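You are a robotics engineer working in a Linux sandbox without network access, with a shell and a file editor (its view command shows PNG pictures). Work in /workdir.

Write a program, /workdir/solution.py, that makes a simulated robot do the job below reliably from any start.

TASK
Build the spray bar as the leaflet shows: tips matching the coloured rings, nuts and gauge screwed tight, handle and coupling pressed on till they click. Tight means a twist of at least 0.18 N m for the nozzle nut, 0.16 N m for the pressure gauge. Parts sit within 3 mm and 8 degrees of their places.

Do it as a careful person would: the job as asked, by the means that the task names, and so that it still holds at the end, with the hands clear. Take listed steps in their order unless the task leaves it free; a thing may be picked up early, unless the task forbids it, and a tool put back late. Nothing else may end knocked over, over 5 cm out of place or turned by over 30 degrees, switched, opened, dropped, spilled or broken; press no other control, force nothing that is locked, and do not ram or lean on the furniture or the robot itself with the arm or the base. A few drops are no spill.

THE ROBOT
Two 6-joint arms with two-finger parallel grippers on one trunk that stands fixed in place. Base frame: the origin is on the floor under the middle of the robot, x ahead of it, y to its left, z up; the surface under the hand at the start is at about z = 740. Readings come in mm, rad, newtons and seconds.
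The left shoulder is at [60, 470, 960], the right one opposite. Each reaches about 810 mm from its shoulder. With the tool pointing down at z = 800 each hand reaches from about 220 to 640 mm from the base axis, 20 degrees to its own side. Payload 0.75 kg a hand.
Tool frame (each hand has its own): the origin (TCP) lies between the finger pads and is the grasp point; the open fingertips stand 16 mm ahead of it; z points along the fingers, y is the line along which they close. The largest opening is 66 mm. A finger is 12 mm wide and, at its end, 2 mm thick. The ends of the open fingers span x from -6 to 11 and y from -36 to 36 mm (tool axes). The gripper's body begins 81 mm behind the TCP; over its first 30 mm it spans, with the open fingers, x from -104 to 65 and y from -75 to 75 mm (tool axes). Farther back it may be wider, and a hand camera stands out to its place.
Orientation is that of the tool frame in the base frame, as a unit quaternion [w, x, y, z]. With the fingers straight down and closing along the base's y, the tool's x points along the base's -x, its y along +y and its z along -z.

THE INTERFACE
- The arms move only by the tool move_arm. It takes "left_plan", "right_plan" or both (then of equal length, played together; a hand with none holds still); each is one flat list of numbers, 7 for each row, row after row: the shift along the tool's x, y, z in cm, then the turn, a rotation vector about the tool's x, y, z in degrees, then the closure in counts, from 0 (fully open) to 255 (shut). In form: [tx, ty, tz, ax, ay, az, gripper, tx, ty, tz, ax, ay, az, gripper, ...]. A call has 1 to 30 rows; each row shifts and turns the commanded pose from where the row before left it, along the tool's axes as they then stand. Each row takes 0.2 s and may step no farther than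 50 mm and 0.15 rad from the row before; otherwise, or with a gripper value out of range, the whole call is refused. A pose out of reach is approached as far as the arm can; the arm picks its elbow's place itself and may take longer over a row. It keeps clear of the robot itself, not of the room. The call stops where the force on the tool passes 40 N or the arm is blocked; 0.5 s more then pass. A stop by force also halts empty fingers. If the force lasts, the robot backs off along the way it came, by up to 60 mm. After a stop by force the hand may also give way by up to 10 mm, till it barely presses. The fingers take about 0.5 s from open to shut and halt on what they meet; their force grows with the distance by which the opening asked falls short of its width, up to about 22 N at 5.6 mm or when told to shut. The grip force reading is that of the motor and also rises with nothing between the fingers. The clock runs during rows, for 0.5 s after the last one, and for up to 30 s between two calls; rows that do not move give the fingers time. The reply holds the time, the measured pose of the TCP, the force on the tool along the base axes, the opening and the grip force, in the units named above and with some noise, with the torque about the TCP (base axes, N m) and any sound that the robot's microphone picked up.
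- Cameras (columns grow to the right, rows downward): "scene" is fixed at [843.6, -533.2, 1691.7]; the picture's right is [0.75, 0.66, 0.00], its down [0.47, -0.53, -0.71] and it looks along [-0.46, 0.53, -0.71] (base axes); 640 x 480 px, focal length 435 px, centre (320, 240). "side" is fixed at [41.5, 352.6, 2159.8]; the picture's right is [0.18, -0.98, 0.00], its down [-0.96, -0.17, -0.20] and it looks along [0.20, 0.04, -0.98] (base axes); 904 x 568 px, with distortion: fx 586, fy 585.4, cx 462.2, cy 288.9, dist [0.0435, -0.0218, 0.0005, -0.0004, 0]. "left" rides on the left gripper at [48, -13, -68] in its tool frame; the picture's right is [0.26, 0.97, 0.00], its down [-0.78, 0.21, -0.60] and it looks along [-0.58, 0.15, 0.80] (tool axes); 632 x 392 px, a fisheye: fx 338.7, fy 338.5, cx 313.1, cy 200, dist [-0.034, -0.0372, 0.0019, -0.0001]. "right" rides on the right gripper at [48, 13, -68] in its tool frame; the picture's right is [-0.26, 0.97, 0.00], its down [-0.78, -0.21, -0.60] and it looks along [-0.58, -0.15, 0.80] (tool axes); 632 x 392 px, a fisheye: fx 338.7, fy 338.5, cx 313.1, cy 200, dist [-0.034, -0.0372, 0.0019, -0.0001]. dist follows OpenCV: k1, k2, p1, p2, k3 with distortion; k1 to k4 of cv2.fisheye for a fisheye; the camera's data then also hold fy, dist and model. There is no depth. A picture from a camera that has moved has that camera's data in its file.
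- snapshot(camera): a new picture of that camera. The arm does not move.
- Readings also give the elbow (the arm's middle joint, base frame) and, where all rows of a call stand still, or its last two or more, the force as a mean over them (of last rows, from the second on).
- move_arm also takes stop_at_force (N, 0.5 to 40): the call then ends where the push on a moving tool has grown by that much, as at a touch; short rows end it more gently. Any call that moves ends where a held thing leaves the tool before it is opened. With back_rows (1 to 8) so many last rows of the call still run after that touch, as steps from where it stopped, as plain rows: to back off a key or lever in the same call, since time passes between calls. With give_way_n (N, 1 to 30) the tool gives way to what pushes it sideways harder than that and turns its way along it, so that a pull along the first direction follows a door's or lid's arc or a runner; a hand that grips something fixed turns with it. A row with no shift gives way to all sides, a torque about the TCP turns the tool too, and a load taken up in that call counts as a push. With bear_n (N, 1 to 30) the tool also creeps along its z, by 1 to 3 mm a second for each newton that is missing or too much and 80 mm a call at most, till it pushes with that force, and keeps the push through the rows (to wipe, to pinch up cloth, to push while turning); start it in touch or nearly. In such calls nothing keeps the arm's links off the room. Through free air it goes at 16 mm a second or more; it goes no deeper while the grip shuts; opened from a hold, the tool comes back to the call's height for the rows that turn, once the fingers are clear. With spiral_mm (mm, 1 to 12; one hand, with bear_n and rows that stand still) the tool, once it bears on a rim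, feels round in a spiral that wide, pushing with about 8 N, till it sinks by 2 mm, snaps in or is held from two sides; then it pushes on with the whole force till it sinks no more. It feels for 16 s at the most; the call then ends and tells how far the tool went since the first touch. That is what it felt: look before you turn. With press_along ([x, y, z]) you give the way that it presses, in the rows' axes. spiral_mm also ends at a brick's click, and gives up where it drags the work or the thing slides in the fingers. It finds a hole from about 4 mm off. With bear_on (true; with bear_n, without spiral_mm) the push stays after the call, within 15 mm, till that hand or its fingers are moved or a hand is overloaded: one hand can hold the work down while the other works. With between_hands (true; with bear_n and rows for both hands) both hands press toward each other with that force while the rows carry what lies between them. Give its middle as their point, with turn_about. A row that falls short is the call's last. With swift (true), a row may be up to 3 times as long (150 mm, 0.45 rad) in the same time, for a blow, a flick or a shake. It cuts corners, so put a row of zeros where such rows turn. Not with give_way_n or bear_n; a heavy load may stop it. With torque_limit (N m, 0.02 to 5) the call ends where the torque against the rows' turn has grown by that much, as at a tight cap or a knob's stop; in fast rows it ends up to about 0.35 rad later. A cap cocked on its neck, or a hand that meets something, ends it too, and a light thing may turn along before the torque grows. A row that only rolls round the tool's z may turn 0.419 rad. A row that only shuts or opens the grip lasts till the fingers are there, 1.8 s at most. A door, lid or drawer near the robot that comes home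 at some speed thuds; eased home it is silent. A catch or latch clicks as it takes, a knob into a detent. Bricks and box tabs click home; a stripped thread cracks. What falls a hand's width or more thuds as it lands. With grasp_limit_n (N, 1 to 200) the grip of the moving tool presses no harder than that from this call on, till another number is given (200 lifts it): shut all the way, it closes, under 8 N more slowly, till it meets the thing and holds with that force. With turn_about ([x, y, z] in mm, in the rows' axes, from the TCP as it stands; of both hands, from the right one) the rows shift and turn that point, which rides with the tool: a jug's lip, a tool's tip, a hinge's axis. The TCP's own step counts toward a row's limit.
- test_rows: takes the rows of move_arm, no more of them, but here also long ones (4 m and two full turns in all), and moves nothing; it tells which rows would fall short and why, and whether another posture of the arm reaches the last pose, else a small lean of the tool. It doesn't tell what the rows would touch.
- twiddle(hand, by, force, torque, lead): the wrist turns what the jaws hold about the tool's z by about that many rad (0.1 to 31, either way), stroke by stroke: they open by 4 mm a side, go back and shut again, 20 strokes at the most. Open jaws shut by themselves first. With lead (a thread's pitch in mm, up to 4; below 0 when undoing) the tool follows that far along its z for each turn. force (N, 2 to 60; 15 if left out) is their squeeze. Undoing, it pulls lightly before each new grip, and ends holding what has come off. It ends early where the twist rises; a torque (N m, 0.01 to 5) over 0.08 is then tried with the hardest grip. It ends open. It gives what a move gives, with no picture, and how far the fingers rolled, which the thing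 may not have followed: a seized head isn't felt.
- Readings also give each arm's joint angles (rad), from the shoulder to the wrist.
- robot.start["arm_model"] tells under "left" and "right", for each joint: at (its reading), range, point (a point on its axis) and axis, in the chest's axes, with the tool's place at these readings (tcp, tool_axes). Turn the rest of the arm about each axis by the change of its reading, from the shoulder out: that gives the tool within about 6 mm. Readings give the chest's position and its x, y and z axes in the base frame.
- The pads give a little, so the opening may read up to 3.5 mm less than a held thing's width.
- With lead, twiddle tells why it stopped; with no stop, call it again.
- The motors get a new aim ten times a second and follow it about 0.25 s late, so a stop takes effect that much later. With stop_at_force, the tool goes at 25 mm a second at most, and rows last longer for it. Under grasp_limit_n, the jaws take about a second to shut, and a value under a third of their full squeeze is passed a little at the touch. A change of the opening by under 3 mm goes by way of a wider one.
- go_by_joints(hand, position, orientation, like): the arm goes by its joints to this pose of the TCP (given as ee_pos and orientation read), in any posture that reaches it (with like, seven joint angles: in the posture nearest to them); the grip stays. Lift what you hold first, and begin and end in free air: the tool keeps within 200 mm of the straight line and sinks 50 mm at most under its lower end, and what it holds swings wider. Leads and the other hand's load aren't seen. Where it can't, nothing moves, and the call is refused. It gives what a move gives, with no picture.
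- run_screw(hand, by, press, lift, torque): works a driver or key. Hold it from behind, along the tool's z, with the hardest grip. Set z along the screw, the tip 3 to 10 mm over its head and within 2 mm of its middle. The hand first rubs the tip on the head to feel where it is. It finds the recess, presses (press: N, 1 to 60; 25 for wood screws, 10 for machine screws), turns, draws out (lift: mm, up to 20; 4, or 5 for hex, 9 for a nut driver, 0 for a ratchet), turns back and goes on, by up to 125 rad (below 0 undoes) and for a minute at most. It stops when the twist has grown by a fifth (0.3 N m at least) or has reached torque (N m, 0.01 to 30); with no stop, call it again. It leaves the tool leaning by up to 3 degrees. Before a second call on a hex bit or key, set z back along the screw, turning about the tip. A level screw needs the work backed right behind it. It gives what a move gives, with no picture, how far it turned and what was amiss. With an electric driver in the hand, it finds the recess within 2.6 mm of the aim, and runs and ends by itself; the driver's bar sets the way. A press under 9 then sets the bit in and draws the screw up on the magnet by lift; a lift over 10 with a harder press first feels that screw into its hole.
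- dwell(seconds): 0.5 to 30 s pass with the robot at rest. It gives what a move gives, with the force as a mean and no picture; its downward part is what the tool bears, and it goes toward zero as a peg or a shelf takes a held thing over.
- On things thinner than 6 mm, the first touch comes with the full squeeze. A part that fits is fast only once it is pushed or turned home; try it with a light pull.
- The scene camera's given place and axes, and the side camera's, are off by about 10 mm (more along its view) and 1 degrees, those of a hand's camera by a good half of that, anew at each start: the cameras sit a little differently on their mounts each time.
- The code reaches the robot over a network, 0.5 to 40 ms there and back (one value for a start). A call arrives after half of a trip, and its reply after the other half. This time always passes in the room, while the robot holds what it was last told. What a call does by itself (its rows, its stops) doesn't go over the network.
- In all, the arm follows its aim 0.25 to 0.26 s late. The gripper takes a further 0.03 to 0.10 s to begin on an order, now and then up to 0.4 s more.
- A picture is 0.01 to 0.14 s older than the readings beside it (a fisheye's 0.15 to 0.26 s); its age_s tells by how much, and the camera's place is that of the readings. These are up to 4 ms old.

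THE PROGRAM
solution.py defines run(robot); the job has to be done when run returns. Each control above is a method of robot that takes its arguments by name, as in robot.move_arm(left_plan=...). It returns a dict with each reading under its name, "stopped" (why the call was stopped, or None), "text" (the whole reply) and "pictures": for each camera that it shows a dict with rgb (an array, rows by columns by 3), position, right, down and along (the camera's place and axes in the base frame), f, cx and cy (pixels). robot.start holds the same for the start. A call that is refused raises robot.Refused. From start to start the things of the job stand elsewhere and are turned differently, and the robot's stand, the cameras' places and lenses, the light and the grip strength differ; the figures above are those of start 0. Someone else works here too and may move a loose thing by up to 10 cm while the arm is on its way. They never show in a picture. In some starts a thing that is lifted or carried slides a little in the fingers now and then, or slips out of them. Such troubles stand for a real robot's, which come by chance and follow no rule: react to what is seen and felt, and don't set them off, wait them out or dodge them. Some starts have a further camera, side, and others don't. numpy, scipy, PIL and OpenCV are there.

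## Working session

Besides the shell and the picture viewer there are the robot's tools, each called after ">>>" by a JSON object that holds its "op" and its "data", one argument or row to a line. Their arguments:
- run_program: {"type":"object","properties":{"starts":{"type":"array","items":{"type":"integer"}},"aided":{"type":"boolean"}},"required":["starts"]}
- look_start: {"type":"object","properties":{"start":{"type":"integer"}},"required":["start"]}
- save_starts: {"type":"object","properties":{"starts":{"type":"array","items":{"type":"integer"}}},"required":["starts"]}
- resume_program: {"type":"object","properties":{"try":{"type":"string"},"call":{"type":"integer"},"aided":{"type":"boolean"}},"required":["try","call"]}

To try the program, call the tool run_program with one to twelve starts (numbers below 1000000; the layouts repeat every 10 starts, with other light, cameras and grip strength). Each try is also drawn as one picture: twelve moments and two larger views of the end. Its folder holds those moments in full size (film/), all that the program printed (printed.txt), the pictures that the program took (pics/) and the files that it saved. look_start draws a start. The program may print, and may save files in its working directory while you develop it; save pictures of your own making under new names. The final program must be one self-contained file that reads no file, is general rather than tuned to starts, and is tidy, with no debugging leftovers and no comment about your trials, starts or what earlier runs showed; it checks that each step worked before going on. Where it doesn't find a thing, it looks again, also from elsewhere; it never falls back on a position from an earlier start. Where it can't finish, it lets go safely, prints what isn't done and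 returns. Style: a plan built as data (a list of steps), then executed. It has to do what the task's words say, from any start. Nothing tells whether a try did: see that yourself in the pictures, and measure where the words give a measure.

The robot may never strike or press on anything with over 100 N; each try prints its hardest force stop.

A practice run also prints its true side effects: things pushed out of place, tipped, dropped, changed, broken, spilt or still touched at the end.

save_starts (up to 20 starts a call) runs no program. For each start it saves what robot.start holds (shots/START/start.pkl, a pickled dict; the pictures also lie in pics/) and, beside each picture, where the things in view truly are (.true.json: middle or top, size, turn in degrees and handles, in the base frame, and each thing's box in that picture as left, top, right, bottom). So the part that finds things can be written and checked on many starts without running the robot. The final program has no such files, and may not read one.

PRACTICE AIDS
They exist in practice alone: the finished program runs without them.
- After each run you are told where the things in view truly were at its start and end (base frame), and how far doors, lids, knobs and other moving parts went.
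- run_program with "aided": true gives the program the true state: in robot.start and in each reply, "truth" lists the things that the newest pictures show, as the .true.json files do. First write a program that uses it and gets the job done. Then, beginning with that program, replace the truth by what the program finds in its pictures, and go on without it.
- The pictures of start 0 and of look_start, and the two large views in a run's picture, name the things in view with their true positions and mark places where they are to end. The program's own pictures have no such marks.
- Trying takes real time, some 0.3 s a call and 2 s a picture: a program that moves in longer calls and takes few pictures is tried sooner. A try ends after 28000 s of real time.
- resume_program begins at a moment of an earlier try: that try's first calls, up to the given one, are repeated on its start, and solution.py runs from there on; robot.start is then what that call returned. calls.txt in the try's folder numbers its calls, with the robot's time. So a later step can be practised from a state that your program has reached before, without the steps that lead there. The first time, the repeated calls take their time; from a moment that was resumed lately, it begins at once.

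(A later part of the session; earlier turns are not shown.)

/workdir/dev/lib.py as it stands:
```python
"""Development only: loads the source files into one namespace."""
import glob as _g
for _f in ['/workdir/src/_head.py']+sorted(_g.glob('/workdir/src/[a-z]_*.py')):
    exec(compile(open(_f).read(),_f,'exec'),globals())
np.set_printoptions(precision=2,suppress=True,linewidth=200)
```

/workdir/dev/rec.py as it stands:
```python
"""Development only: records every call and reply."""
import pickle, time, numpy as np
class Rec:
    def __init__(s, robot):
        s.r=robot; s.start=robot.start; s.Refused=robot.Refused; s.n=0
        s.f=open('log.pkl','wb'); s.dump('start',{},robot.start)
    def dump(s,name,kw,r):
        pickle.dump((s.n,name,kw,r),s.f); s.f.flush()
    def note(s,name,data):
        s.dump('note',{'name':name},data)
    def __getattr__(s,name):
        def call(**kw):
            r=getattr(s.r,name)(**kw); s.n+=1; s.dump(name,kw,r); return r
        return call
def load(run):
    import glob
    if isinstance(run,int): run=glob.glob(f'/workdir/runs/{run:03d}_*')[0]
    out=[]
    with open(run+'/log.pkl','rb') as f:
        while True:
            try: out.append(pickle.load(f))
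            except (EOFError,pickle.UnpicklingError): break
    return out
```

```bash
cd /workdir; cat src/c_shapes.py src/g_arm.py; cat dev/u14.py dev/u15.py dev/u10.py; ls runs/032_start47 runs/032_start47/film | head -60
```

```text
# ---------------------------------------------------------------- shapes

def _rows(width):
    return field(default_factory=lambda: np.zeros((0, width)))


@dataclass(eq=False)
class Shape:
    """Upright round bodies and boxes, with the edges that show on them."""

    edges: np.ndarray = _rows(6)    # point, direction
    drums: np.ndarray = _rows(6)    # x, y, lower radius, lower z, upper radius, upper z
    boxes: list = field(default_factory=list)   # (frame, half sizes)

    def __add__(self, other):
        return Shape(np.vstack([self.edges, other.edges]), np.vstack([self.drums, other.drums]),
                     self.boxes + other.boxes)

    def at(self, x, y, z=0.0):
        return self.turned(shift((x, y, z)))

    def turned(self, frame):
        """The shape after a shift and a turn about the vertical."""
        drums = self.drums + frame[2, 3] * np.array([0, 0, 0, 1, 0, 1])
        drums[:, :2] = self.drums[:, :2] @ frame[:2, :2].T + frame[:2, 3]
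        return Shape(np.hstack([apply(frame, self.edges[:, :3]), self.edges[:, 3:] @ frame[:3, :3].T]), drums,
                     [(frame @ box, half) for box, half in self.boxes])

    def outline(self, eye):
        """The fixed edges and the sides of the round bodies that show from the eye."""
        x, y, r0, z0, r1, z1 = self.drums[self.drums[:, 5] - self.drums[:, 3] > 4].T
        away = np.hypot(eye[0] - x, eye[1] - y)
        radius = r0 + (r1 - r0) * (eye[2] - z0) / (z1 - z0)
        angle = np.arctan2(eye[1] - y, eye[0] - x) + np.outer(
            [1, -1], np.arccos(np.clip(radius / (away + 1e-9), -1, 1)))
        foot, head = (np.stack([x + r * np.cos(angle), y + r * np.sin(angle), z + 0 * angle], -1)
                      for r, z in ((r0, z0), (r1, z1)))
        points = foot + np.linspace(0.15, 0.85, 5)[:, None, None, None] * (head - foot)
        sides = np.concatenate([points, np.broadcast_to(unit(head - foot), points.shape)], -1)
        edges = np.vstack([self.edges, sides.reshape(-1, 6)])
        return edges[~self.covers(eye, edges[:, :3])]

    def skin(self, spacing):
        """Points all over the surface."""
        def spread(low, high):
            return np.linspace(low, high, 2 + int(np.max(np.abs(np.subtract(high, low))) / spacing))

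        points = [np.zeros((0, 3))]
        for x, y, r0, z0, r1, z1 in self.drums:
            for radius, z in np.vstack([spread(*ends) for ends in itertools.pairwise(
                    [(0, z0), (r0, z0), (r1, z1), (0, z1)])]):
                angle = spread(0, 2 * np.pi * radius)[1:] / (radius + 1e-9)
                points.append(np.column_stack([x + radius * np.cos(angle), y + radius * np.sin(angle), z + 0 * angle]))
        for frame, half in self.boxes:
            for axis in range(3):
                sides = [(-size, size) if other == axis else spread(-size, size) for other, size in enumerate(half)]
                points.append(apply(frame, np.stack(np.meshgrid(*sides), -1).reshape(-1, 3)))
        return np.unique(np.vstack(points).round(2), axis=0)

    def points(self):
        return self.skin(3.0)

    def covers(self, eye, points, skin=0.25):
        """Which points lie behind the shape as seen from the eye."""
        way = (points - eye)[:, None] + 1e-9
        x, y, r0, z0, r1, z1 = self.drums.T
        radius = np.minimum(r0, r1) if skin > 0 else (r0 + r1) / 2
        dx, dy = eye[0] - x, eye[1] - y
        square = way[..., 0] ** 2 + way[..., 1] ** 2
        middle = -(dx * way[..., 0] + dy * way[..., 1]) / square
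        half = np.sqrt(np.maximum(middle ** 2 - (dx ** 2 + dy ** 2 - (radius - skin) ** 2) / square, 0))
        ends = np.stack([z0 + skin - eye[2], z1 - skin - eye[2]])[:, None] / way[..., 2]
        hidden = (np.maximum(middle - half, ends.min(0)).clip(0)
                  < np.minimum(middle + half, ends.max(0)).clip(None, 1)).any(1)
        for frame, size in self.boxes:
            start = (eye - frame[:3, 3]) @ frame[:3, :3]
            ends = np.stack([skin - size - start, size - skin - start])[:, None] / (way[:, 0] @ frame[:3, :3])
            hidden |= ends.min(0).max(1).clip(0) < ends.max(0).min(1).clip(None, 1)
        return hidden


def rim(radius, z):
    angle = np.linspace(0, 2 * np.pi, int(8 + 1.3 * radius), endpoint=False)
    cos, sin, nil = np.cos(angle), np.sin(angle), 0 * angle
    return Shape(np.column_stack([radius * cos, radius * sin, nil + z, -sin, cos, nil]))


def drum(radius, bottom, top, upper_radius=None):
    return Shape(drums=np.array([[0, 0, radius, bottom, upper_radius or radius, top]], float))


def tube(radius, bottom, top, bore):
    return drum(radius, bottom, top) + rim(radius, top) + rim(bore, top)


def ridge(a, b, spacing=3.0):
    a, b = np.array(a, float), np.array(b, float)
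    count = max(2, int(norm(b - a) / spacing))
    points = a + (np.arange(count)[:, None] + 0.5) / count * (b - a)
    return Shape(np.hstack([points, np.tile(unit(b - a), (count, 1))]))


def block(middle, size, turn=np.eye(3), edged=True):
    frame, half = pose(turn, middle), np.array(size) / 2
    shape = Shape(boxes=[(frame, half)])
    for a, b in itertools.combinations(np.array(list(itertools.product((-1, 1), repeat=3))), 2):
        if edged and np.sum(a != b) == 1:
            shape += ridge(apply(frame, a * half), apply(frame, b * half))
    return shape
# ---------------------------------------------------------------- moving one arm

@dataclass(eq=False)
class Load:
    kind: Kind
    frame: np.ndarray       # in the tool's frame
    grip: Grip

    @property
    def width(self):
        return self.grip.width


class Arm:
    """Drives a soft arm in the board's frame, taking up the slack that friction leaves in each joint."""

    SLACK = np.array([2.5, 15.0, 9.0, 3.0, 3.5, 3.0]) / 1000     # half of each joint's dead band
    PUSHING = np.array([0.0, -1.0, 1.0, 0.0, -1.0, 1.0])       # the joints' ways while screwing something down
    SAG = np.array([0.0, -20.0, 2.0, 0.0, 0.0, 0.0]) / 1000

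    def __init__(self, robot, side):
        self.robot, self.side = robot, side
        self.chain = Chain(robot.start, side)
        self.model = self.load = self.last_view = None
        self.intent, self.failures = None, []   # the tool's frames at which it is to work, and at which that failed
        self.closure, self.parked, self.heard = 0.0, False, ""
        self._read(robot.start)
        self._forget_aim(np.zeros(6))

    @property
    def tool(self):
        return self.model.tool(self.angles)

    @property
    def cargo(self):
        return [(self.load.kind.shape, self.tool @ self.load.frame)] if self.load else []

    @property
    def twist(self):
        """The torque with which the wrist turns what it holds, clockwise from above."""
        return -self.chain.forward(self.angles)[:3, 2] @ self.reply[self.side + "_torque"]

    @property
    def bears(self):
        """Whether something pushes the hand up harder than the joints' friction explains."""
        return self.reply[self.side + "_force"][2] > 7

    def _read(self, reply):
        self.reply = reply
        self.angles = self.chain.read(reply, self.side)
        self.opening = reply[self.side + "_width"]
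        self.heard += "".join(row for row in reply["text"].splitlines() if row.startswith("heard"))

    def _forget_aim(self, way):
        self.way = way
        self.aim = self.angles - self._lag(self.angles, way)

    def _lag(self, angles, way):
        """How far joints that last moved this way come to rest from their aim."""
        load = np.ones_like(angles)
        load[..., 1] = self.chain.loads(angles)[..., 0].clip(0.3)
        return (self.SAG - way * self.SLACK) * load

    def look(self):
        picture = self.robot.snapshot(camera=self.side)["pictures"][self.side]
        self.last_view = View(picture, self.angles, self.opening)
        return self.last_view

    def given_mount(self):
        """The camera's frame on the hand as the robot states it."""
        start = self.robot.start
        picture = start["pictures"][self.side]
        axes = nearest_rotation(np.transpose([picture["right"], picture["down"], picture["along"]]))
        return inv(self.chain.forward(self.chain.read(start, self.side))) @ pose(axes, picture["position"])

    def send(self, aims, rest=0, **options):
        """Plays one row for each of the aims, and some still ones. Returns why it stopped, or None."""
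        frames = self.chain.forward(np.array([self.aim, *aims] + [aims[-1]] * rest))
        steps = gap(inv(frames[:-1]) @ frames[1:], np.eye(4))
        rows = np.column_stack([steps[:, :3] / 10, np.degrees(steps[:, 3:]), np.full(len(steps), self.closure)])
        for chunk in np.array_split(rows, -(-len(rows) // 30)):
            self._read(self.robot.move_arm(**{self.side + "_plan": chunk.round(5).ravel().tolist()}, **options))
            if self.reply["stopped"] or "out of reach" in self.reply["text"]:
                self._forget_aim(np.zeros(6))
                return self.reply["stopped"] or "out of reach"
        self.aim = aims[-1]
        return None

    def follow(self, path, pace=1.0, rest=0, gain=1.0, way=None, **options):
        """Goes through a dense list of angles and slows down at its end; pace 1 is about 220 mm a second."""
        path = np.vstack([self.angles, path])
        moves = np.diff(path, axis=0)
        moving = np.ptp(path, axis=0) > 6e-4
        ways = [np.sign(moves[np.argmax(np.abs(moves) > 2e-5, 0), range(6)])]
        for move in moves:
            ways.append(np.where(np.abs(move) > 2e-5, np.sign(move), ways[-1]))
        if way is not None:
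            ways, moving = [way] * len(path), True
        aims = np.where(moving, path - self._lag(path, np.array(ways)), self.aim)
        frames = self.chain.forward(aims)
        steps = gap(frames[1:], frames[:-1])
        length = np.r_[0, np.cumsum(np.maximum(norm(steps[:, :3], axis=1) / 46, norm(steps[:, 3:], axis=1) / 0.138))]
        shares = np.r_[[0.5] * (pace > 1), np.ones(int(length[-1] / pace + 0.2)), 0.6, 0.25]
        times = np.r_[0, np.cumsum(shares)] / shares.sum() * length[-1]
        rows = np.column_stack([np.interp(times, length, aim) for aim in aims.T])
        stopped = self.send(rows, rest, **options)
        if not stopped:
            self.way = np.where(moving, ways[-1], self.way)
            self.aim = self.aim + gain * moving * (self.angles - self._lag(self.angles, self.way) - self.aim)
        return stopped

    def straight(self, start, goal):
        step = gap(goal, start)
        return self.model.angles(line(start, goal, 2 + int(norm(step[:3]) / 4 + norm(step[3:]) / 0.03)))

    def glide(self, goal, **options):
        return self.follow(self.straight(self.tool, goal), **options)

    def swing_to(self, goal):
        """Goes to the tool's frame as the robot reads it, by the shortest way of the joints."""
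        return self.follow(np.linspace(self.angles, self.chain.inverse(goal), 60)[1:], rest=1)

    def above(self, goal, height, point=PAD):
        """The tool's frame at a height on its way down to a goal.

        On that way the hand slowly tilts about the point. So shoulder and elbow keep moving one way, and their
        friction shifts the hand by a steady amount.
        """
        centre = apply(goal, point)
        axis = np.cross(unit((centre - self.model.shoulder) * (1, 1, 0)), Z)
        return raised(turned_about(centre, spin(axis, 0.0027 * np.clip(height, -8, 35))) @ goal, height)

    def miss(self, goal, point=PAD):
        """How far a point on the tool is from where it would be with the tool at the goal."""
        return apply(self.tool, point) - apply(goal, point)

    def open_to(self, width):
        self.closure = float(np.clip(255 * (1 - width / 66), 0, 255))

    def close(self, force=200):
        self.open_to(0)
        return self.send([self.aim], grasp_limit_n=force)

    def release(self, width):
        """Stops pushing, then opens."""
        self.load = None
        self.follow([self.angles], way=np.zeros(6), gain=0)
        self.open_to(width)
        return self.send([self.aim + 1e-4], rest=2)
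from tools import *
V=noted(sys.argv[1]); P=np.array(eval(sys.argv[2]),float).reshape(-1,3); ims=[]
for k,n in enumerate(map(int,sys.argv[3:])):
    v=min(V,key=lambda v:abs(v.n-n)); v.free=v.lens; p=P[min(k,len(P)-1)]
    ims+=[draw(v,[],s=2.6,crop=(p,60),gamma=.7),draw(v,v.items,s=2.6,crop=(p,60),text=str(v.n),gamma=.7)]
save(ims,4)
from tools import *
V=noted(sys.argv[1]); ims=[]
for n in map(int,sys.argv[2:]):
    v=min(V,key=lambda v:abs(v.n-n)); v.free=v.lens
    ims+=[draw(v,v.items+[(BOARD,np.eye(4))],s=1,text=str(v.n),gamma=.7)]
save(ims,2)
from tools import *
V=noted(sys.argv[1]); ims=[]
for n in map(int,sys.argv[2:]):
    v=next(v for v in V if v.n==n); s,f=v.items[1]; v.free=v.lens
    ims+=[draw(v,[],s=2.6,crop=(f[:3,3]-Z*8,60),gamma=.7),draw(v,[(s,f)],s=2.6,crop=(f[:3,3]-Z*8,60),text=str(n),gamma=.7)]
save(ims,4)
runs/032_start47:
calls.txt
ck0.pkl
ck109.pkl
ck129.pkl
ck13.pkl
ck149.pkl
ck170.pkl
ck189.pkl
ck208.pkl
ck228.pkl
ck250.pkl
ck27.pkl
ck290.pkl
ck318.pkl
ck359.pkl
ck385.pkl
ck414.pkl
ck443.pkl
ck48.pkl
ck489.pkl
ck536.pkl
ck563.pkl
ck591.pkl
ck611.pkl
ck660.pkl
ck699.pkl
ck741.pkl
ck88.pkl
film
film.png
log.pkl
pics
printed.txt
solution.py
trace.txt

runs/032_start47/film:
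00_0s.png
01_57s.png
02_102s.png
03_148s.png
04_212s.png
05_293s.png
06_451s.png
07_625s.png
08_812s.png
09_952s.png
10_1116s.png
11_1271s.png
```

```bash
cd /workdir/dev; python u14.py 032_start47 "[(0,-140,85)]" 150 170 252 261 268 275 282 290; cat tools.py; grep -n -i "heard" ../runs/032_start47/trace.txt | head -20
```

```text
from lib import *
from rec import load
from PIL import Image, ImageDraw
import pickle,time,sys
def nominal_mount(st,h):
    ch=Chain(st,h); p=st['pictures'][h]
    return inv(ch.forward(ch.read(st,h)))@pose(nearest_rotation(np.transpose([p['right'],p['down'],p['along']])),p['position'])
def logviews(run):
    L=load('/workdir/runs/'+run); st=L[0][3]; out=[]; ch={h:Chain(st,h) for h in('left','right')}; last=st
    for n,name,kw,r in L:
        if isinstance(r,dict) and 'left_ee_pos' in r: last=r
        if name=='snapshot' and kw['camera'] in ch:
            h=kw['camera']; v=View(r['pictures'][h],ch[h].read(last,h),last[h+'_width']); v.h=h; v.n=n
            v.frame=ch[h].forward(v.angles)@nominal_mount(st,h); out.append(v)
    return out,st
def draw(v,items=(),s=1.5,mask=False,text=None,crop=None,gamma=1):
    im=v.rgb.copy() if gamma==1 else np.uint8(255*(v.rgb/255.)**gamma)
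    im=cv2.resize(im,None,fx=s,fy=s,interpolation=cv2.INTER_CUBIC)
    if mask:
        cs,_=cv2.findContours(cv2.resize(v.free,None,fx=s,fy=s,interpolation=cv2.INTER_NEAREST),cv2.RETR_LIST,cv2.CHAIN_APPROX_NONE); cv2.drawContours(im,cs,-1,(0,255,255),1)
    for shape,T in items:
        eye=apply(inv(T),v.eye); e=shape.outline(eye); P=apply(T,e[:,:3])
        if v.free is not None: P=P[v.shows(P)]
        for u,w in (v.pixels(P)+.5)*s-.5: cv2.circle(im,(int(round(u)),int(round(w))),1,(255,0,255),-1)
    if crop is not None:
        P,r=crop; u,w=(v.pixels(np.array(P,float))+.5)*s; im=np.array(Image.fromarray(im).crop((int(u-r*s),int(w-r*s),int(u-r*s)+int(2*r*s),int(w-r*s)+int(2*r*s))))
    if text: cv2.putText(im,text,(4,14),0,0.45,(0,255,255),1,cv2.LINE_AA)
    return im
def save(ims,cols,name='a'):
    h=max(i.shape[0] for i in ims); w=max(i.shape[1] for i in ims); W=np.zeros((h*((len(ims)+cols-1)//cols),w*cols,3),np.uint8)
    for k,i in enumerate(ims): W[k//cols*h:k//cols*h+i.shape[0],k%cols*w:k%cols*w+i.shape[1]]=i
    Image.fromarray(W).save(f'/workdir/v/{name}.png')
def calibrate(runs,verbose=False):
    V=[]
    for run in runs:
        v,st=logviews(run); V+=v
    cal={}
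    for h in('left','right'):
        vs=[v for v in V if v.h==h]; pick={round(v.opening):v for v in vs if v.opening>30}
        M,sc=find_mount(list(pick.values()),nominal_mount(st,h)); c=cal[h]=Calibration(Chain(st,h),M)
        for v in vs:
            v.mask_fingers(M); t=time.time(); c.tweak=np.eye(4); pred=c.tool(v.angles); v.ok=c.place(v,BOARD+BAR)
            g=gap(c.tool(v.angles),pred)
            if verbose: print(h,v.n,v.ok,'%.2f %4d'%(v.board.score,v.board.count),g[:3],np.degrees(g[3:]),'%.2f'%(time.time()-t))
        if verbose: print(c.errors[:3],np.degrees(c.errors[3:12]),c.errors[12:15],np.degrees(c.errors[15:]),inv(c._parts(c.errors)[0])[:3,3])
        for v in vs:
            c.tweak=np.eye(4); v.frame=c.camera(v.angles); n=len(c.sightings)
            if v.ok: c.place(v,BOARD+BAR); del c.sightings[n:]
    return V,cal
def cached(name='t5.pkl'):
    V,cal=pickle.load(open('/workdir/dev/'+name,'rb'))
    for v in V: thaw(v)
    return V,cal
def best_views(V,P,n=8):
    P=np.array(P,float); c=[v for v in V if v.ok and v.shows(P+np.array([[0,0,0],[12,0,0],[-12,0,0],[0,12,0],[0,-12,0.]])).all() and not BOARD.covers(v.eye,P[None])[0]]
    return sorted(c,key=lambda v:norm(v.eye-P))[:n]
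def ortho_view(v,P,r=40,res=0.25,gamma=.7):
    """picture resampled on the vertical plane through P that faces the camera"""
    P=np.array(P,float); side=unit(np.cross(Z,v.eye-P)); s=np.arange(-r,r,res)
    G=P+s[None,:,None]*side-s[:,None,None]*Z
    im=np.uint8(255*(sample(v.image,v.pixels(G),cv2.INTER_CUBIC).clip(0,255)/255)**gamma).copy()
    for k in range(-r,r,10): i=int((k+r)/res); cv2.line(im,(i,0),(i,6),(0,255,255)); cv2.line(im,(0,i),(6,i),(0,255,255))
    cv2.putText(im,'%d el%.0f d%.0f'%(v.n,np.degrees(np.arcsin(unit(v.eye-P)[2])),norm(v.eye-P)),(10,20),0,.45,(0,255,255))
    return im
from scipy.optimize import least_squares
from scipy.spatial import cKDTree
def fit_dims(vs,build,p,fixed=(),reaches=(6,5,4,3,2,2,1.5),others=()):
    p=dict(p); keys=[k for k in p if k not in fixed]
    def proj(v,shape,T,vis=False):
        eye=apply(inv(T),v.eye); e=shape.outline(eye)
        if vis:
            e=e[~shape.covers(eye,e[:,:3])]; e=e[v.shows(apply(T,e[:,:3]))]
            for o in others: e=e[~o.covers(v.eye,apply(T,e[:,:3]),0.)]
        P=apply(T,e[:,:3]); uv=v.pixels(P); return P,uv,unit(v.pixels(P+.05*e[:,3:]@T[:3,:3].T)-uv)@[[0,1],[-1,0]]
    for R in reaches:
        sh,T=build(p); ms=[]
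        for v in vs:
            P,uv,n=proj(v,sh,T,True); o,w=v.find_edges(uv,n,R); ms.append((P,uv+n*o[:,None],w))
        def res(x):
            sh,T=build({**p,**{k:p[k]+d for k,d in zip(keys,x)}}); r=[]
            for v,(P,m,w) in zip(vs,ms):
                Q,uv,n=proj(v,sh,T); i=cKDTree(Q).query(P)[1]; r.append(((uv[i]-m)*n[i]).sum(1)*np.sqrt(w))
            return np.r_[np.concatenate(r),x*.5]
        x=np.zeros(len(keys))
        for _ in range(2):
            r,J=slope(res,x,1e-3); J[np.abs(J).max(1)>30]=0; W=1/(1+(r/(.3*R))**2); x=x-np.linalg.solve(J.T*W@J,J.T*W@r)
        for k,d in zip(keys,x): p[k]+=d
    print({k:round(float(v),2) for k,v in p.items()},'med %.2f'%np.median(np.abs(r)))
    return p,build(p)
def closeups(vs,shape,T,P,r,n=5,px=280):
    out=[]
    for v in vs[:n]:
        rp=r/norm(v.eye-P)*338; out.append(draw(v,[(shape,T)],s=px/2/rp,crop=(P,rp),gamma=.7)[:px,:px])
    return out+[np.zeros((9,9,3),np.uint8)]*(n-len(out))
def noted(run):
    """views of a run with the frames and fits that were noted"""
    L=load('/workdir/runs/'+run); out=[]; last=None
    for n,name,kw,r in L:
        if isinstance(r,dict) and 'left_ee_pos' in r: last=r
        if name=='snapshot' and kw['camera'] in('left','right'):
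            h=kw['camera']; v=View(r['pictures'][h],None,last[h+'_width']); v.h=h; v.n=n; v.items=[]; v.note=None; out.append(v)
        if name=='note' and kw['name']=='view': out[-1].frame,out[-1].note=r
        if name=='note' and kw['name']=='fit': out[-1].items.append(r[1:])
    return out
def surveys(name='s1.pkl'):
    D=pickle.load(open('/workdir/dev/'+name,'rb'))
    for V,cal in D.values():
        for v in V: thaw(v)
    return D
def thaw(v):
    v.image=cv2.GaussianBlur(v.rgb.astype(np.float32),(0,0),0.5); v.soft=np.sqrt(cv2.GaussianBlur(v.image,(0,0),1.8)+20)
def checkpoint(run,n):
    import harness,glob,io
    ns=sorted(int(f.split('ck')[-1][:-4]) for f in glob.glob('/workdir/runs/%s/ck*.pkl'%run)); k=max(x for x in ns if x<=n)
    return harness.U(open('/workdir/runs/%s/ck%d.pkl'%(run,k),'rb')).load()[1:]
def view_at(run,n,V=None):
    job,plan=checkpoint(run,n); v=next(v for v in (V or noted(run)) if v.n==n)
    arm=next(a for a in job.arms if a.side==v.h); v.mask_fingers(arm.model.mount); return v,job,arm
865:[695 1194s]   glide to (-0.3 274.0 62.1) miss (0.0 0.4 9.1) Fz 17.4 w 28.3  heard: snap
866:[698 1198s]   glide to (-0.8 274.2 116.4) miss (-0.7 0.2 -1.6) Fz -6.7 w 44.4  heard: snap
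903:[724 1243s]   glide to (-180.7 100.6 53.9) miss (-1.8 1.4 -0.7) Fz 3.6 w 30.4  heard: snap
904:[725 1244s]   glide to (-180.7 100.6 33.9) miss (0.6 0.7 -2.4) Fz -4.4 w 30.4  heard: snap
905:[726 1246s]   glide to (-180.7 100.6 14.9) miss (0.9 -2.6 3.7) Fz 2.4 w 30.4  heard: snap
906:[727 1247s]   glide to (-180.7 100.6 3.9) miss (0.1 -0.2 1.1) Fz 3.0 w 30.4  heard: snap
909:[730 1252s]   glide to (-180.3 100.5 44.2) miss (-0.3 0.4 -3.1) Fz -7.5 w 15.2  heard: snap
919:[737 1262s]   glide to (0.4 211.8 65.3) miss (-0.2 -0.2 3.0) Fz 6.9 w 15.2  heard: snap
920:[740 1266s]   glide to (0.1 211.6 113.5) miss (0.2 0.1 -3.1) Fz -6.6 w 30.1  heard: snap
926:[742 1268s]   glide to (0.1 211.7 155.1) miss (-0.0 0.0 -0.4) Fz -5.8 w 30.1  heard: snap
```

View /workdir/v/a.png

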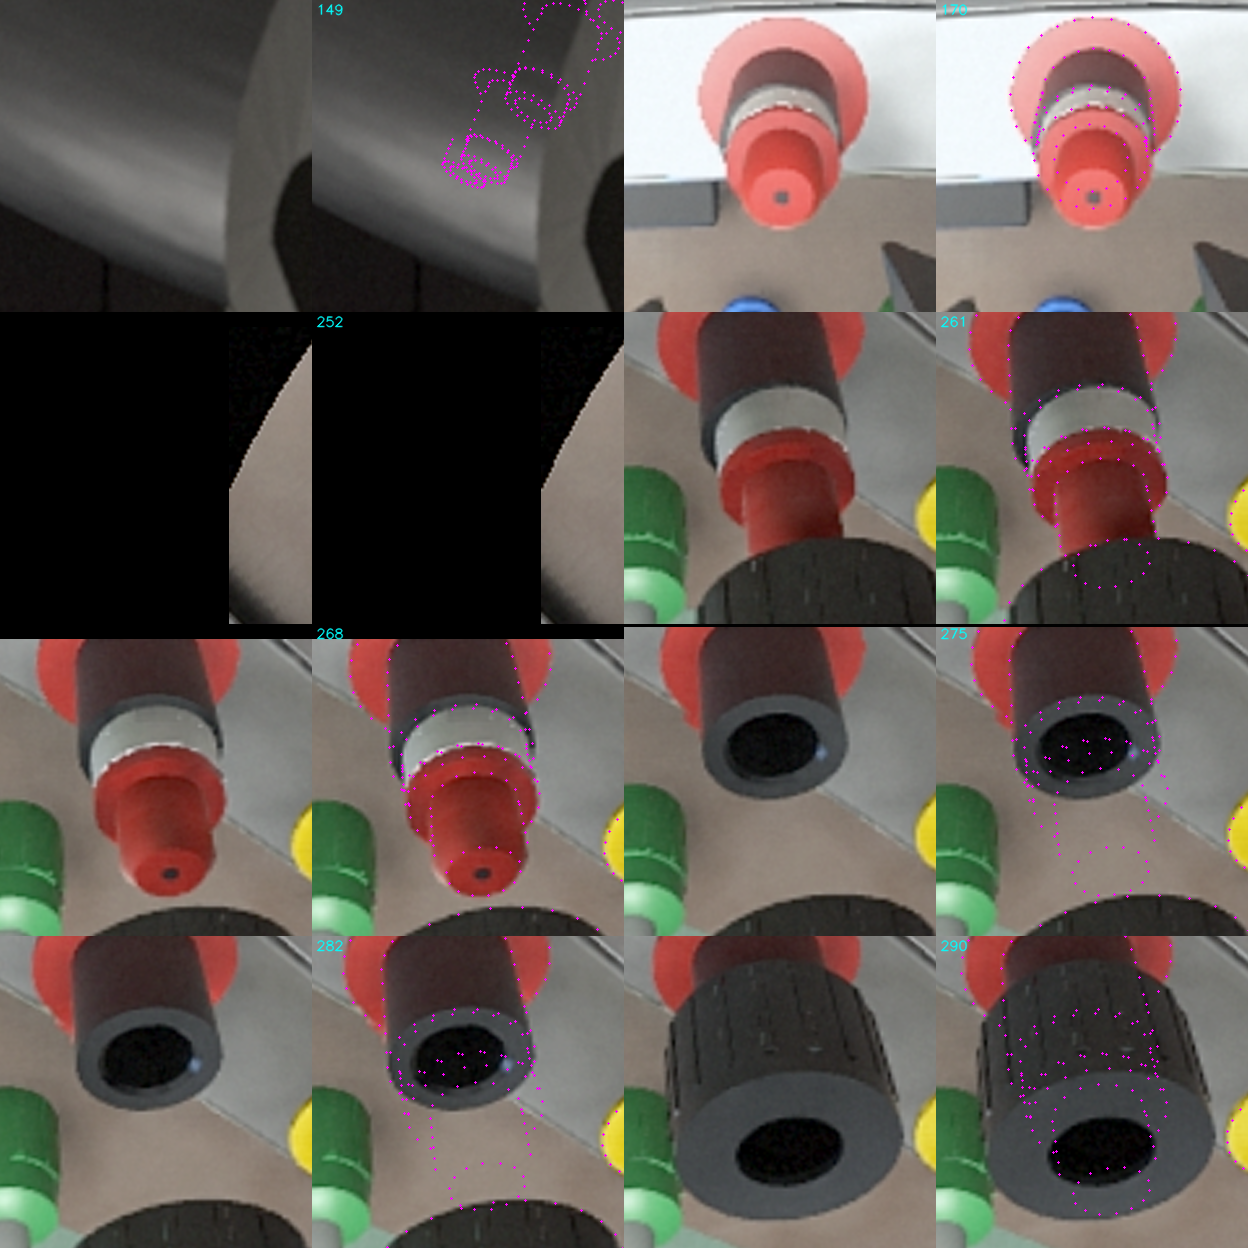

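```bash
cd /workdir/dev; cat harness.py; cat x3.py; cat stub.py; python - <<'E'
import json,glob
f=sorted(glob.glob('/workdir/shots/7/pics/*scene.true.json'))[0]
d=json.load(open(f)); print(str(d)[:900])
E
sed -n 268,276p ../runs/032_start47/calls.txt | cut -c1-200
```

```text
"""Development only: runs the sources with logging and checkpoints."""
import lib, pickle, time, sys, traceback
from lib import *
from rec import Rec
G=lib.__dict__; R=None; LOG=None
def log(*a):
    print('[%d %.0fs]'%(R.n,R.t),*a,file=LOG,flush=True)
class R2(Rec):
    t=0
    def dump(s,name,kw,r):
        if isinstance(r,dict) and 'time' in r: s.t=r['time']
        Rec.dump(s,name,kw,r)
def f3(v): return '(%s)'%' '.join('%.1f'%x for x in v)
def wrap_(owner,name,after=None,before=None):
    old=getattr(owner,name) if not isinstance(owner,dict) else owner[name]
    def new(*a,**k):
        c=before(*a,**k) if before else None; t=time.process_time(); r=old(*a,**k)
        if after: after(r,c,time.process_time()-t,*a,**k)
        return r
    static=not isinstance(owner,dict) and isinstance(owner.__dict__.get(name),staticmethod)
    if isinstance(owner,dict): owner[name]=new
    else: setattr(owner,name,staticmethod(new) if static else new)
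FITS=[Fit(np.eye(4))]
def a_place(r,c,dt,m,view,*a): 
    g=gap(m.tool(view.angles),c); log('  board %s %.2f/%d moved %s'%(r,FITS[-1].score,FITS[-1].count,f3(g[:3])))
def a_look(r,c,dt,job,arm,stock=True):
    view,bar=r; b=job.bench
    R.note('view',(view.frame,None))
    for shape,f in [(b.built,bar)]+arm.cargo+[p.body for p in b.loose if stock and p.fresh]: R.note('fit',(view.frame,shape,f))
    log('  look',arm.side,'bar',f3(bar[:3,3]),'%.2f'%np.degrees(np.arctan2(bar[1,0],bar[0,0])),'cpu %.1f'%dt,*(['%s %.2f %s%s'%(p.kind.name,p.belief,f3(p.place),' t%.0f'%np.degrees(np.arccos(min(1,p.frame[2,2]))) if p.frame[2,2]<.995 else '') for p in b.loose if p.fresh] if stock else []))
def a_locate(r,c,dt,view,shape,*a,**k): FITS.append(r)
def a_study(r,c,dt,arm,view):
    g=gap(arm.load.frame,c); log('  load',f3(arm.load.frame[:3,3]),'change',f3(g[:3]),f3(np.degrees(g[3:])),'wide %.2f/%d'%(FITS[-1].score,FITS[-1].count))
def a_bar(r,c,dt,b,view,held): log('  barfit',['%.2f/%d'%(f.score,f.count) for f in FITS[c:]])
def a_glide(r,c,dt,arm,goal,**k):
    h=arm.side; log('  glide to',f3(apply(goal,PAD)),'miss',f3(arm.miss(goal)),'Fz',arm.reply[h+'_force'][2],'w',arm.opening,r or '',arm.heard)
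def a_go(r,c,dt,job,arm,goal,*a): log(' go',arm.side,f3(goal[:3,3]),'lean %.0f'%np.degrees(angle_between(goal[:3,2],-Z)),'miss',f3(arm.miss(goal)),'q',arm.angles)
def a_route(r,c,dt,route,*a,**k): log(' route',route.kind.name,f3(route.part.place),route.arm.side,'cost %.1f'%route.cost,'goals',len(route.goals),'cpu %.1f'%dt)
def a_follow(r,c,dt,arm,path,*a,**k):
    if sys._getframe(2).f_code.co_name=='tighten':
        goal=arm.model.tool(path[-1]); h=arm.side
        log('  stroke q5 %.2f'%arm.angles[5],'twist %.2f'%arm.twist,'miss',f3(arm.miss(goal)),'lag5 %.0f'%((arm.angles-arm.aim)[5]*1000),'F',arm.reply[h+'_force'],'T',arm.reply[h+'_torque'],'w',arm.opening,r or '',arm.heard)
def a_close(r,c,dt,arm,*a): log('  closed',arm.opening,arm.reply[arm.side+'_gripper_force'],f3(apply(arm.tool,PAD)))
def a_mount(r,c,dt,job,seat,frame): log(' mounted',seat.kind.name,f3(frame[:3,3]),'%.2f/%d'%(FITS[-1].score,FITS[-1].count),f3(FITS[-1].frame[:3,3]),'tilt %.1f'%np.degrees(angle_between(FITS[-1].frame[:3,2],Z)))
wrap_(Calibration,'place',a_place,lambda m,view,*a:m.tool(view.angles))
wrap_(Hands,'look',a_look); wrap_(G,'locate',a_locate); wrap_(Hands,'_study_load',a_study,lambda arm,view:arm.load.frame)
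wrap_(Bench,'follow_bar',a_bar,lambda *a:len(FITS)); wrap_(Arm,'glide',a_glide); wrap_(Hands,'_go',a_go); wrap_(Route,'__init__',a_route)
wrap_(Arm,'follow',a_follow); wrap_(Arm,'close',a_close); wrap_(Job,'_mount',a_mount)
wrap_(G,'find_mount',lambda r,c,dt,*a:log('mount %.2f'%r[1],f3(r[0][:3,3])))
wrap_(G,'find_easel',lambda r,c,dt,*a:log('easel %.2f'%r.score,f3(r.frame[:3,3])))
for n in('set_aside','make_room','slide_bar'): wrap_(Job,n,None,lambda job,*a,n=n:log(n,*[(x.kind.name,f3(x.place)) for x in a if isinstance(x,Part)]))
_tr=Trouble.__init__
def _trouble(s,*a): _tr(s,*a); log('TROUBLE',*a)
Trouble.__init__=_trouble
SHARED={**{k.name:k for k in KINDS},'BAR':BAR}
class P(pickle.Pickler):
    def persistent_id(s,o):
        if o is R: return 'robot'
        if isinstance(o,(Kind,Shape)): return next((n for n,v in SHARED.items() if v is o),None)
class U(pickle.Unpickler):
    def persistent_load(s,n): return R if n=='robot' else SHARED[n]
def begin(robot):
    global R,LOG
    R=R2(robot); LOG=open('trace.txt','w'); return R
def keep(job,plan,name):
    for a in job.arms:
        if a.last_view is not None: a.last_view.image=a.last_view.soft=a.last_view.rgb=None
    with open(name,'wb') as f: P(f).dump((R.n,job,plan))
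def restore(path):
    R.n,job,plan=U(open(path,'rb')).load(); return job,plan
def main(robot,resume=None,until=None,only=None):
    begin(robot); t0=time.time()
    try:
        if resume: job,plan=restore(resume)
        else: job=Job(R); plan=make_plan(job)
        if only: plan=[s for s in plan if any(o in s.words for o in only+['read its rings'])]
        job.robot=R
        while plan and not (until and until in plan[0].words):
            log('STEP',plan[0].words); keep(job,plan,'ck%d.pkl'%R.n)
            if not carry_out(job,plan[0]): break
            plan.pop(0)
        log('END'); keep(job,plan,'ck%d.pkl'%R.n)
        carry_out(job,Step('leave',job.withdraw))
        print('left:',len(plan),'real %.0f s'%(time.time()-t0))
    except Exception: log(traceback.format_exc()); print(traceback.format_exc()[-400:])
from x2 import *
def tilted(arm,goal,h,k):
    p=apply(goal,PAD); out=unit((p-arm.model.shoulder)*(1,1,0))
    def f(t,h): return raised(turned_about(p,spin(np.cross(out,Z),t))@goal,h)
    a=arm.model.angles(np.array([goal,f(0,1),f(.001,0)]))[:,2]; span=300*np.sin(a[0]/2)
    return f(h*.001*np.clip((k/span-(a[1]-a[0]))/(a[2]-a[0]),0,5),h)
def run(robot):
    R=begin(robot); job=Job(R); job.get_bearings()
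    arm=job.arms[1]; rng=np.random.default_rng(int(robot.start['left_ee_pos'][2]*10)); np.set_printoptions(precision=1)
    P={'far pick':([-.12,.3,.56,-.5,.55,.55],40),'far seat':([-.12,.4,.56,-.16,.9,.39],95),'near pick':([-.1,1.0,1.5,0,1.07,.5],40),'mid seat':([-.12,.6,.8,0,1.4,1.],100)}
    out={}
    for name,(q,z) in P.items():
        goal=arm.model.tool(np.array(q)); goal=pose(goal[:3,:3],goal[:3,3]*(1,1,0)+Z*(z+12))
        print(name,[1000*(arm.model.angles(goal)-arm.model.angles(tilted(arm,goal,10,k)))[[1,2,4]] for k in (0,.2,.4)])
        res=out[name]={}
        for k in range(5):
            for v in 'ADHIJ':
                MODE['B']=v not in 'AJ'
                arm.glide(shift(rng.uniform(-20,20,3)*(1,1,.3)+(-25,0,85))@goal,pace=1) if k or v!='A' else job.travel(arm,raised(goal,85),27)
                end=raised(goal,-10)
                if v=='A': arm.glide(raised(goal,45),pace=.7); arm.glide(raised(goal,8),pace=.4); arm.glide(goal,pace=.15)
                elif v=='D': arm.glide(slanted(arm,goal,45,.0015),pace=.7); arm.glide(slanted(arm,goal,14,.0015),pace=.15); arm.glide(goal,pace=.15,gain=0)
                else:
                    c=.4 if v=='I' else .2; end=tilted(arm,goal,-10,c)
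                    arm.glide(tilted(arm,goal,40,c),pace=.7); arm.glide(tilted(arm,goal,12,c),pace=.2); arm.glide(goal,pace=.15,gain=0)
                m=arm.miss(goal); arm.glide(end,pace=.12,gain=0); res.setdefault(v,[]).append(np.r_[m,arm.miss(end)])
    pickle.dump(out,open('res.pkl','wb'))
import sys; sys.path.insert(0,'/workdir/dev')
import harness
def run(robot): harness.main(robot)
{'time_s': 0.0, 'things': [{'name': 'nozzle strainer', 'centre': [573.0, 202.0, 764.0], 'size': [19.0, 19.0, 33.0], 'yaw': -61.0, 'tilt': 0, 'foot_top_z': [748.0, 781.0], 'box': [370, 200, 377, 212]}, {'name': 'red spray tip', 'centre': [583.0, -98.0, 759.0], 'size': [19.0, 19.0, 22.0], 'yaw': 125.0, 'tilt': 0, 'foot_top_z': [748.0, 770.0], 'box': [410, 268, 418, 278]}, {'name': 'nozzle strainer', 'centre': [306.0, 298.0, 764.0], 'size': [19.0, 19.0, 33.0], 'yaw': -95.0, 'tilt': 0, 'foot_top_z': [748.0, 781.0], 'box': [272, 192, 279, 205]}, {'name': 'yellow spray tip', 'centre': [331.0, 129.0, 759.0], 'size': [19.0, 19.0, 22.0], 'yaw': 151.0, 'tilt': 0, 'foot_top_z': [748.0, 770.0], 'box': [289, 227, 296, 236]}, {'name': 'nozzle strainer', 'centre': [284.0, 241.0, 764.0], 'size': [19.0, 19.0, 33.0], 'yaw': -170.0, 'tilt': 0, 'foot_top_z': [748.0, 781.0], 'box': [266, 203, 273, 215]}, {'n
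268 441.2 s snapshot
269 442.7 s move_arm
270 444.2 s move_arm
271 445.8 s move_arm
272 447.3 s move_arm
273 448.8 s move_arm
274 450.7 s move_arm
275 450.7 s snapshot
276 452.3 s move_arm
```

```bash
cd /workdir; cat src/k_planning.py
```

```text
# ---------------------------------------------------------------- choosing grasps, routes and ways

LEANS = np.radians(np.arange(-175, 181, 5))
RELAY = 4.0     # the cost of setting a part down on its way


def opening_for(width):
    return np.minimum(np.round(width) + 14, 66)


@functools.cache
def grasps(kind):
    """The tool's frames in a part's frame, one for each grip and lean, with their grips and widths."""
    pairs = [(grip, lean) for grip in kind.grips for lean in LEANS
             if grip.leans[0] - 1 < abs(np.degrees(lean)) < grip.leans[1] + 1]
    frames = [pose(spin(Z, grip.turn) @ spin(Y, lean) @ DOWN, Z * (grip.height + grip.rise * abs(np.sin(lean))))
              @ shift(Z * grip.beyond - PAD) for grip, lean in pairs]
    return np.array(frames), [grip for grip, _ in pairs], np.array([grip.width for grip, _ in pairs])


def obliqueness(eye):
    """How well the tilt of a part shows from a place in its frame: 0 along its axis, 1 from well to one side."""
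    return np.interp(angle_between(eye, Z), (0.25, 0.49), (0, 1))


def likenesses(kind, frame, count=24):
    """Frames in which a part looks the same as in the given one."""
    if kind.round:
        axis = frame[:3, 2]
        frame = pose(spin(Z, np.arctan2(axis[1], axis[0])) @ spin(Y, angle_between(axis, Z)), frame[:3, 3])
    return frame @ pose(spin(Z, np.linspace(0, 2 * np.pi, count if kind.round else 2, endpoint=False)))


def hand_costs(arm, room, tools, widths, fuss=1.0):
    """What it costs an arm to come straight down to each of the tool's frames; infinity where it can't."""
    lean, cant = angle_between(tools[..., :3, 2], -Z), np.abs(tools[..., 2, 1])
    costs = np.where((lean < 1.1) & (cant < 0.45), fuss * (lean / 0.6) ** 2 + (cant / 0.2) ** 2, np.inf)
    live = np.isfinite(costs)
    if live.any():
        angles, above = (arm.model.angles(shift(Z * height) @ tools[live]) for height in (0, 50))
        slack = np.minimum(angles - arm.chain.low, arm.chain.high - angles)
        strain = (3 * np.maximum(0.2 - slack, 0).sum(1) + 8 * np.maximum(0.8 - angles[:, 2], 0) ** 2
                  + 0.2 * angles[:, 3] ** 2)
        costs[live] += np.where(arm.chain.allows(angles) & arm.chain.allows(above), strain, np.inf)
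    for failure in arm.failures:
        near = norm(tools[..., :3, 3] - failure[:3, 3], axis=-1) < 25
        costs += 1.5 * near * (norm(tools[..., :3, :3] - failure[:3, :3], axis=(-1, -2)) < 0.8)
    for width in np.unique(widths):
        live = np.isfinite(costs) & (widths == width)
        costs[live] += room.price(tools[live], opening_for(width))
    return costs


def cheapest(arm, tools, costs):
    """The index of the best of the tool's frames, counting how far the wrist has to turn for it."""
    live = np.isfinite(costs)
    if not live.any():
        return None
    total = np.full(costs.shape, np.inf)
    total[live] = costs[live] + 0.15 * np.abs(arm.model.angles(tools[live]) - arm.angles)[:, 3:].sum(1)
    return np.unravel_index(total.argmin(), total.shape)


def free_spots(arms, room, shared, count):
    """Places on the mat with room around them; shared ones lie where both arms reach."""
    grid = plane(MAT[::2, 0] + (25, -25), MAT[::2, 1] + (40, -40), 0, 5.0).reshape(-1, 3)
    spans = np.array([flat_distance(grid, arm.model.shoulder) for arm in arms])
    free = room.free(grid)
    merit = np.minimum(free, 50 if shared else 130) - 0.25 * np.abs(spans.max(0) if shared else spans.min(0)).clip(550)
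    merit[free < 27] = -np.inf
    spots = []
    while len(spots) < count and np.isfinite(merit.max()):
        spots.append(grid[merit.argmax()])
        merit[flat_distance(grid, spots[-1]) < (40 if shared else 90)] = -np.inf
    return spots


def pick_costs(arm, bodies, part):
    """The tool's frames in which the part can be taken, by turn and grasp, and their costs."""
    frames, grips, widths = grasps(part.kind)
    tools = likenesses(part.kind, part.frame, 48)[:, None] @ frames
    room = Room(bodies, part.place if part.place[2] > BAR_TOP else None)
    return tools, hand_costs(arm, room, tools, widths) + [0 if grip.firm else 2.5 for grip in grips]


def trouble_to_pick(arms, bodies, part):
    return min(pick_costs(arm, bodies, part)[1].min() for arm in arms)


@dataclass(eq=False)
class Goal:
    frames: np.ndarray      # the part's frames, any of which will do
    rest: float = 0.0       # the cost of what is left from there
    seat: bool = False


class Route:
    """The cheapest way to bring one of some like parts to a seat: straight, or set down once or twice between.

    With aside, its first leg ends on the mat in any case.
    """

    def __init__(self, arms, bench, parts, seat, aside=False):
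        self.arms, self.bench, self.kind, self.seat = arms, bench, parts[0].kind, seat
        self.grasps, self.grips, self.widths = grasps(self.kind)
        self.goals, self.onward = [], {arm: np.full(len(self.widths), np.inf) for arm in arms}
        self.first_leg = dict(self.onward)
        room = Room(bench.bodies(), seat[:3, 3])
        picks = {(part, arm): pick_costs(arm, bench.bodies(part.place), part)[1].min(0) + 10 * max(0.4 - part.belief, 0)
                 for part in parts for arm in arms}
        for relays, goals in enumerate(self._stages(room)):
            for goal, arm in itertools.product(goals, arms):
                costs = self._put_costs(arm, room, goal).min(0)
                self.onward[arm] = np.minimum(self.onward[arm], costs)
                if not (aside and goal.seat):
                    self.first_leg[arm] = np.minimum(self.first_leg[arm], costs)
            self.goals += [goal for goal in goals if not (aside and goal.seat)]
            costs = {pair: np.min(cost + self.first_leg[pair[1]]) for pair, cost in picks.items()}
            self.part, self.arm = min(costs, key=costs.get)
            self.cost = costs[self.part, self.arm]
            if self.cost < (relays + 1) * (RELAY + 1) or np.isinf(min(map(np.min, picks.values()))):
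                break

    def _stages(self, room):
        """The seat; then spots to stand the part on; then spots to stand it askew or lay it down."""
        kind = self.kind
        yield [Goal(likenesses(kind, self.seat), seat=True)]
        headings, upright = [0.0] if kind.round else np.arange(4) * np.pi / 4, []
        for shared, count in ((True, 6), (False, 4)):
            spots = free_spots(self.arms, room, shared, count)
            goals = self._relays(room, [kind.resting(0, heading, spot) for spot in spots for heading in headings])
            upright += goals
            yield goals
        lift = kind.resting(10)[2, 3] - kind.foot
        askew = [Goal(raised(goal.frames, lift) @ pose(spin(Y, tilt)), goal.rest + 2)
                 for goal in upright for tilt in np.radians((-10, 10))]
        side = min(kind.rests, key=lambda tilt: abs(tilt - 90))
        yield askew + self._relays(room, [kind.resting(side, h * np.pi / 4, spot) for spot in spots for h in range(8)])

    def _relays(self, room, frames):
        goals = []
        for frame in frames:
            goal = Goal(likenesses(self.kind, frame))
            goal.rest = RELAY + min(np.min(self._put_costs(arm, room, goal) + self.onward[arm]) for arm in self.arms)
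            if np.isfinite(goal.rest):
                goals.append(goal)
        return goals

    def _put_costs(self, arm, room, goal):
        costs = goal.rest + hand_costs(arm, room, goal.frames[:, None] @ self.grasps, self.widths, 1 + goal.seat)
        if goal.seat:
            blind = 1 - obliqueness((self.grasps @ arm.model.mount)[:, :3, 3])
            costs += np.where([grip.firm for grip in self.grips], blind * self.kind.foot / 18, np.inf)
        return costs

    def pick(self, part):
        """How the chosen arm is to take a part: the tool's frame and the load that it then has; or None."""
        tools, costs = pick_costs(self.arm, self.bench.bodies(part.place), part)
        costs += self.first_leg[self.arm]
        best = cheapest(self.arm, tools, np.where(costs < self.cost + RELAY, costs, np.inf))
        return best and (tools[best], Load(self.kind, inv(self.grasps[best[1]]), self.grips[best[1]]))


def best_put(arm, room, goals):
    """The best of the goals for the arm's load as it is held, and the part's frame there; or None."""
    goals = [goal for goal in goals if arm.load.grip.firm or not goal.seat]
    if not goals:
        return None
    back = inv(arm.load.frame)
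    owners = [goal for goal in goals for _ in goal.frames]
    frames = np.concatenate([goal.frames for goal in goals])
    costs = np.concatenate([goal.rest + hand_costs(arm, room, goal.frames @ back, arm.load.width, 1 + goal.seat)
                            for goal in goals])
    costs[[not goal.seat for goal in owners] & (room.free(frames[:, :3, 3]) < 25)] = np.inf
    best = cheapest(arm, frames @ back, costs)
    return best and (owners[best[0]], frames[best])


def resting_goals(arms, room, kind):
    """Every way to leave a part on the mat: best standing, else askew or lying, at worst from just above it."""
    spots = free_spots(arms, room, True, 4) + free_spots(arms, room, False, 8)
    headings, turns = np.arange(12) * np.pi / 6, pose(spin(Z, np.array([[0], [np.pi]])))
    ways = {tilt: np.reshape([kind.resting(tilt, headings, spot) @ turns for spot in spots], (-1, 4, 4))
            for tilt in (0, 9, 17, *kind.rests)}
    return [Goal(raised(ways[tilt], drop), min(tilt / 5, 7) + drop / 2) for tilt in ways for drop in (0, 4, 8)]


def best_stroke(arms, room, kind, seat):
    """The arm that turns a seated part best, the tool's frame where its strokes begin, and their angle."""
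    step = np.radians(5)
    frames, widths = (values[np.flatnonzero(np.abs(LEANS) < 0.75)] for values in grasps(kind)[::2])
    tools = (seat @ pose(spin(Z, -step * np.arange(72))))[:, None] @ frames
    best = (np.inf, None, None, 0.0)
    for arm in arms:
        costs = hand_costs(arm, room, tools, widths)
        worst = costs
        for count in range(1, 65):
            worst = np.maximum(worst, np.roll(costs, -count, 0))
            start = np.unravel_index(worst.argmin(), worst.shape)
            best = min(best, (worst[start] + 5 / (count * step), arm, tools[start], count * step), key=lambda o: o[0])
    return best[1:]


def way_to(arm, room, goal, cargo):
    """A smooth path of angles to the goal that stays well above things, the cargo's points included."""
    ends = np.array([arm.tool, goal])
    first, last = arm.angles, arm.model.angles(goal)
    share = np.linspace(0, 1, 61)[:, None]
    blend = np.hstack([math.comb(5, k) * share ** k * (1 - share) ** (5 - k) for k in range(6)])
    points = np.vstack([finger_points(66)[::3], finger_points(0)[::3], cargo])
    best = (np.inf, None)
    for height, back in itertools.product((0, 125, 165, 215, 290), (0, 70, 150)):
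        raised = ends.copy()
        raised[:, 2, 3] = np.maximum(raised[:, 2, 3], height)
        drawn = shift(-X * back) @ raised
        knots = arm.model.angles(np.array([raised[0], drawn[0], drawn[1], raised[1]]))
        knots[:, 5] = first[5], first[5], last[5], last[5]
        path = blend @ np.vstack([first, knots.clip(arm.chain.low, arm.chain.high), last])
        tools = arm.model.tool(path)
        steps = gap(tools[1:], tools[:-1])
        lower = shift(-Z * 8) @ tools[1:]
        kept = np.minimum(room.kept(lower, points, 50), room.kept(lower, Room.BODY[::2], 50))
        across = norm(steps[:, :2], axis=1) + 60 * norm(steps[:, 3:], axis=1)
        cost = norm(steps[:, :3], axis=1).sum() + np.array([200, 40, 20, 10, 4, 0])[kept] @ across
        best = min(best, (cost, path), key=lambda option: option[0])
    return best[1]


def best_viewpoint(arms, bench, dice):
    """The arm and the tool's frame from which most of what is still unseen would show."""
    room, best = Room(bench.bodies()), (-np.inf, None, None)
    for arm in arms:
        count = 900
        turns = spin(Z, dice.uniform(-2.6, 2.6, count)) @ spin(Y, dice.uniform(-0.35, 0.25, count)) @ DOWN
        tools = pose(turns, dice.uniform((-290, -520, 130), (110, 560, 270), (count, 3)))
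        angles = arm.model.angles(tools)
        fit = arm.chain.allows(angles) & (room.kept(shift(-Z * 20) @ tools, Room.BODY, 0) == len(Room.MARGINS))
        fit &= room.kept(shift(-Z * 20) @ tools, finger_points(66), 0) == len(Room.MARGINS)
        tools, angles = tools[fit], angles[fit]
        cameras = arm.model.camera(angles)
        pixels = arm.last_view.pixels(apply(inv(cameras), bench.CELLS), np.eye(4))
        gains = (sample(arm.last_view.free, pixels, cv2.INTER_NEAREST) * bench.unseen
                 * nearness(cameras[:, None, :3, 3], bench.CELLS))
        effort = 8 + np.abs(angles - arm.angles) @ (3, 2, 1, 0.5, 0.5, 1) + 3 * arm.parked
        for index in np.argsort(-gains.sum(1) / effort)[:60]:
            hidden = np.any([shape.covers(apply(inv(frame), cameras[index, :3, 3]), apply(inv(frame), bench.CELLS))
                             for shape, frame in bench.fixtures()[2:]], 0)
            best = max(best, (gains[index] @ ~hidden / effort[index], arm, tools[index]), key=lambda option: option[0])
    return best[1:]
```

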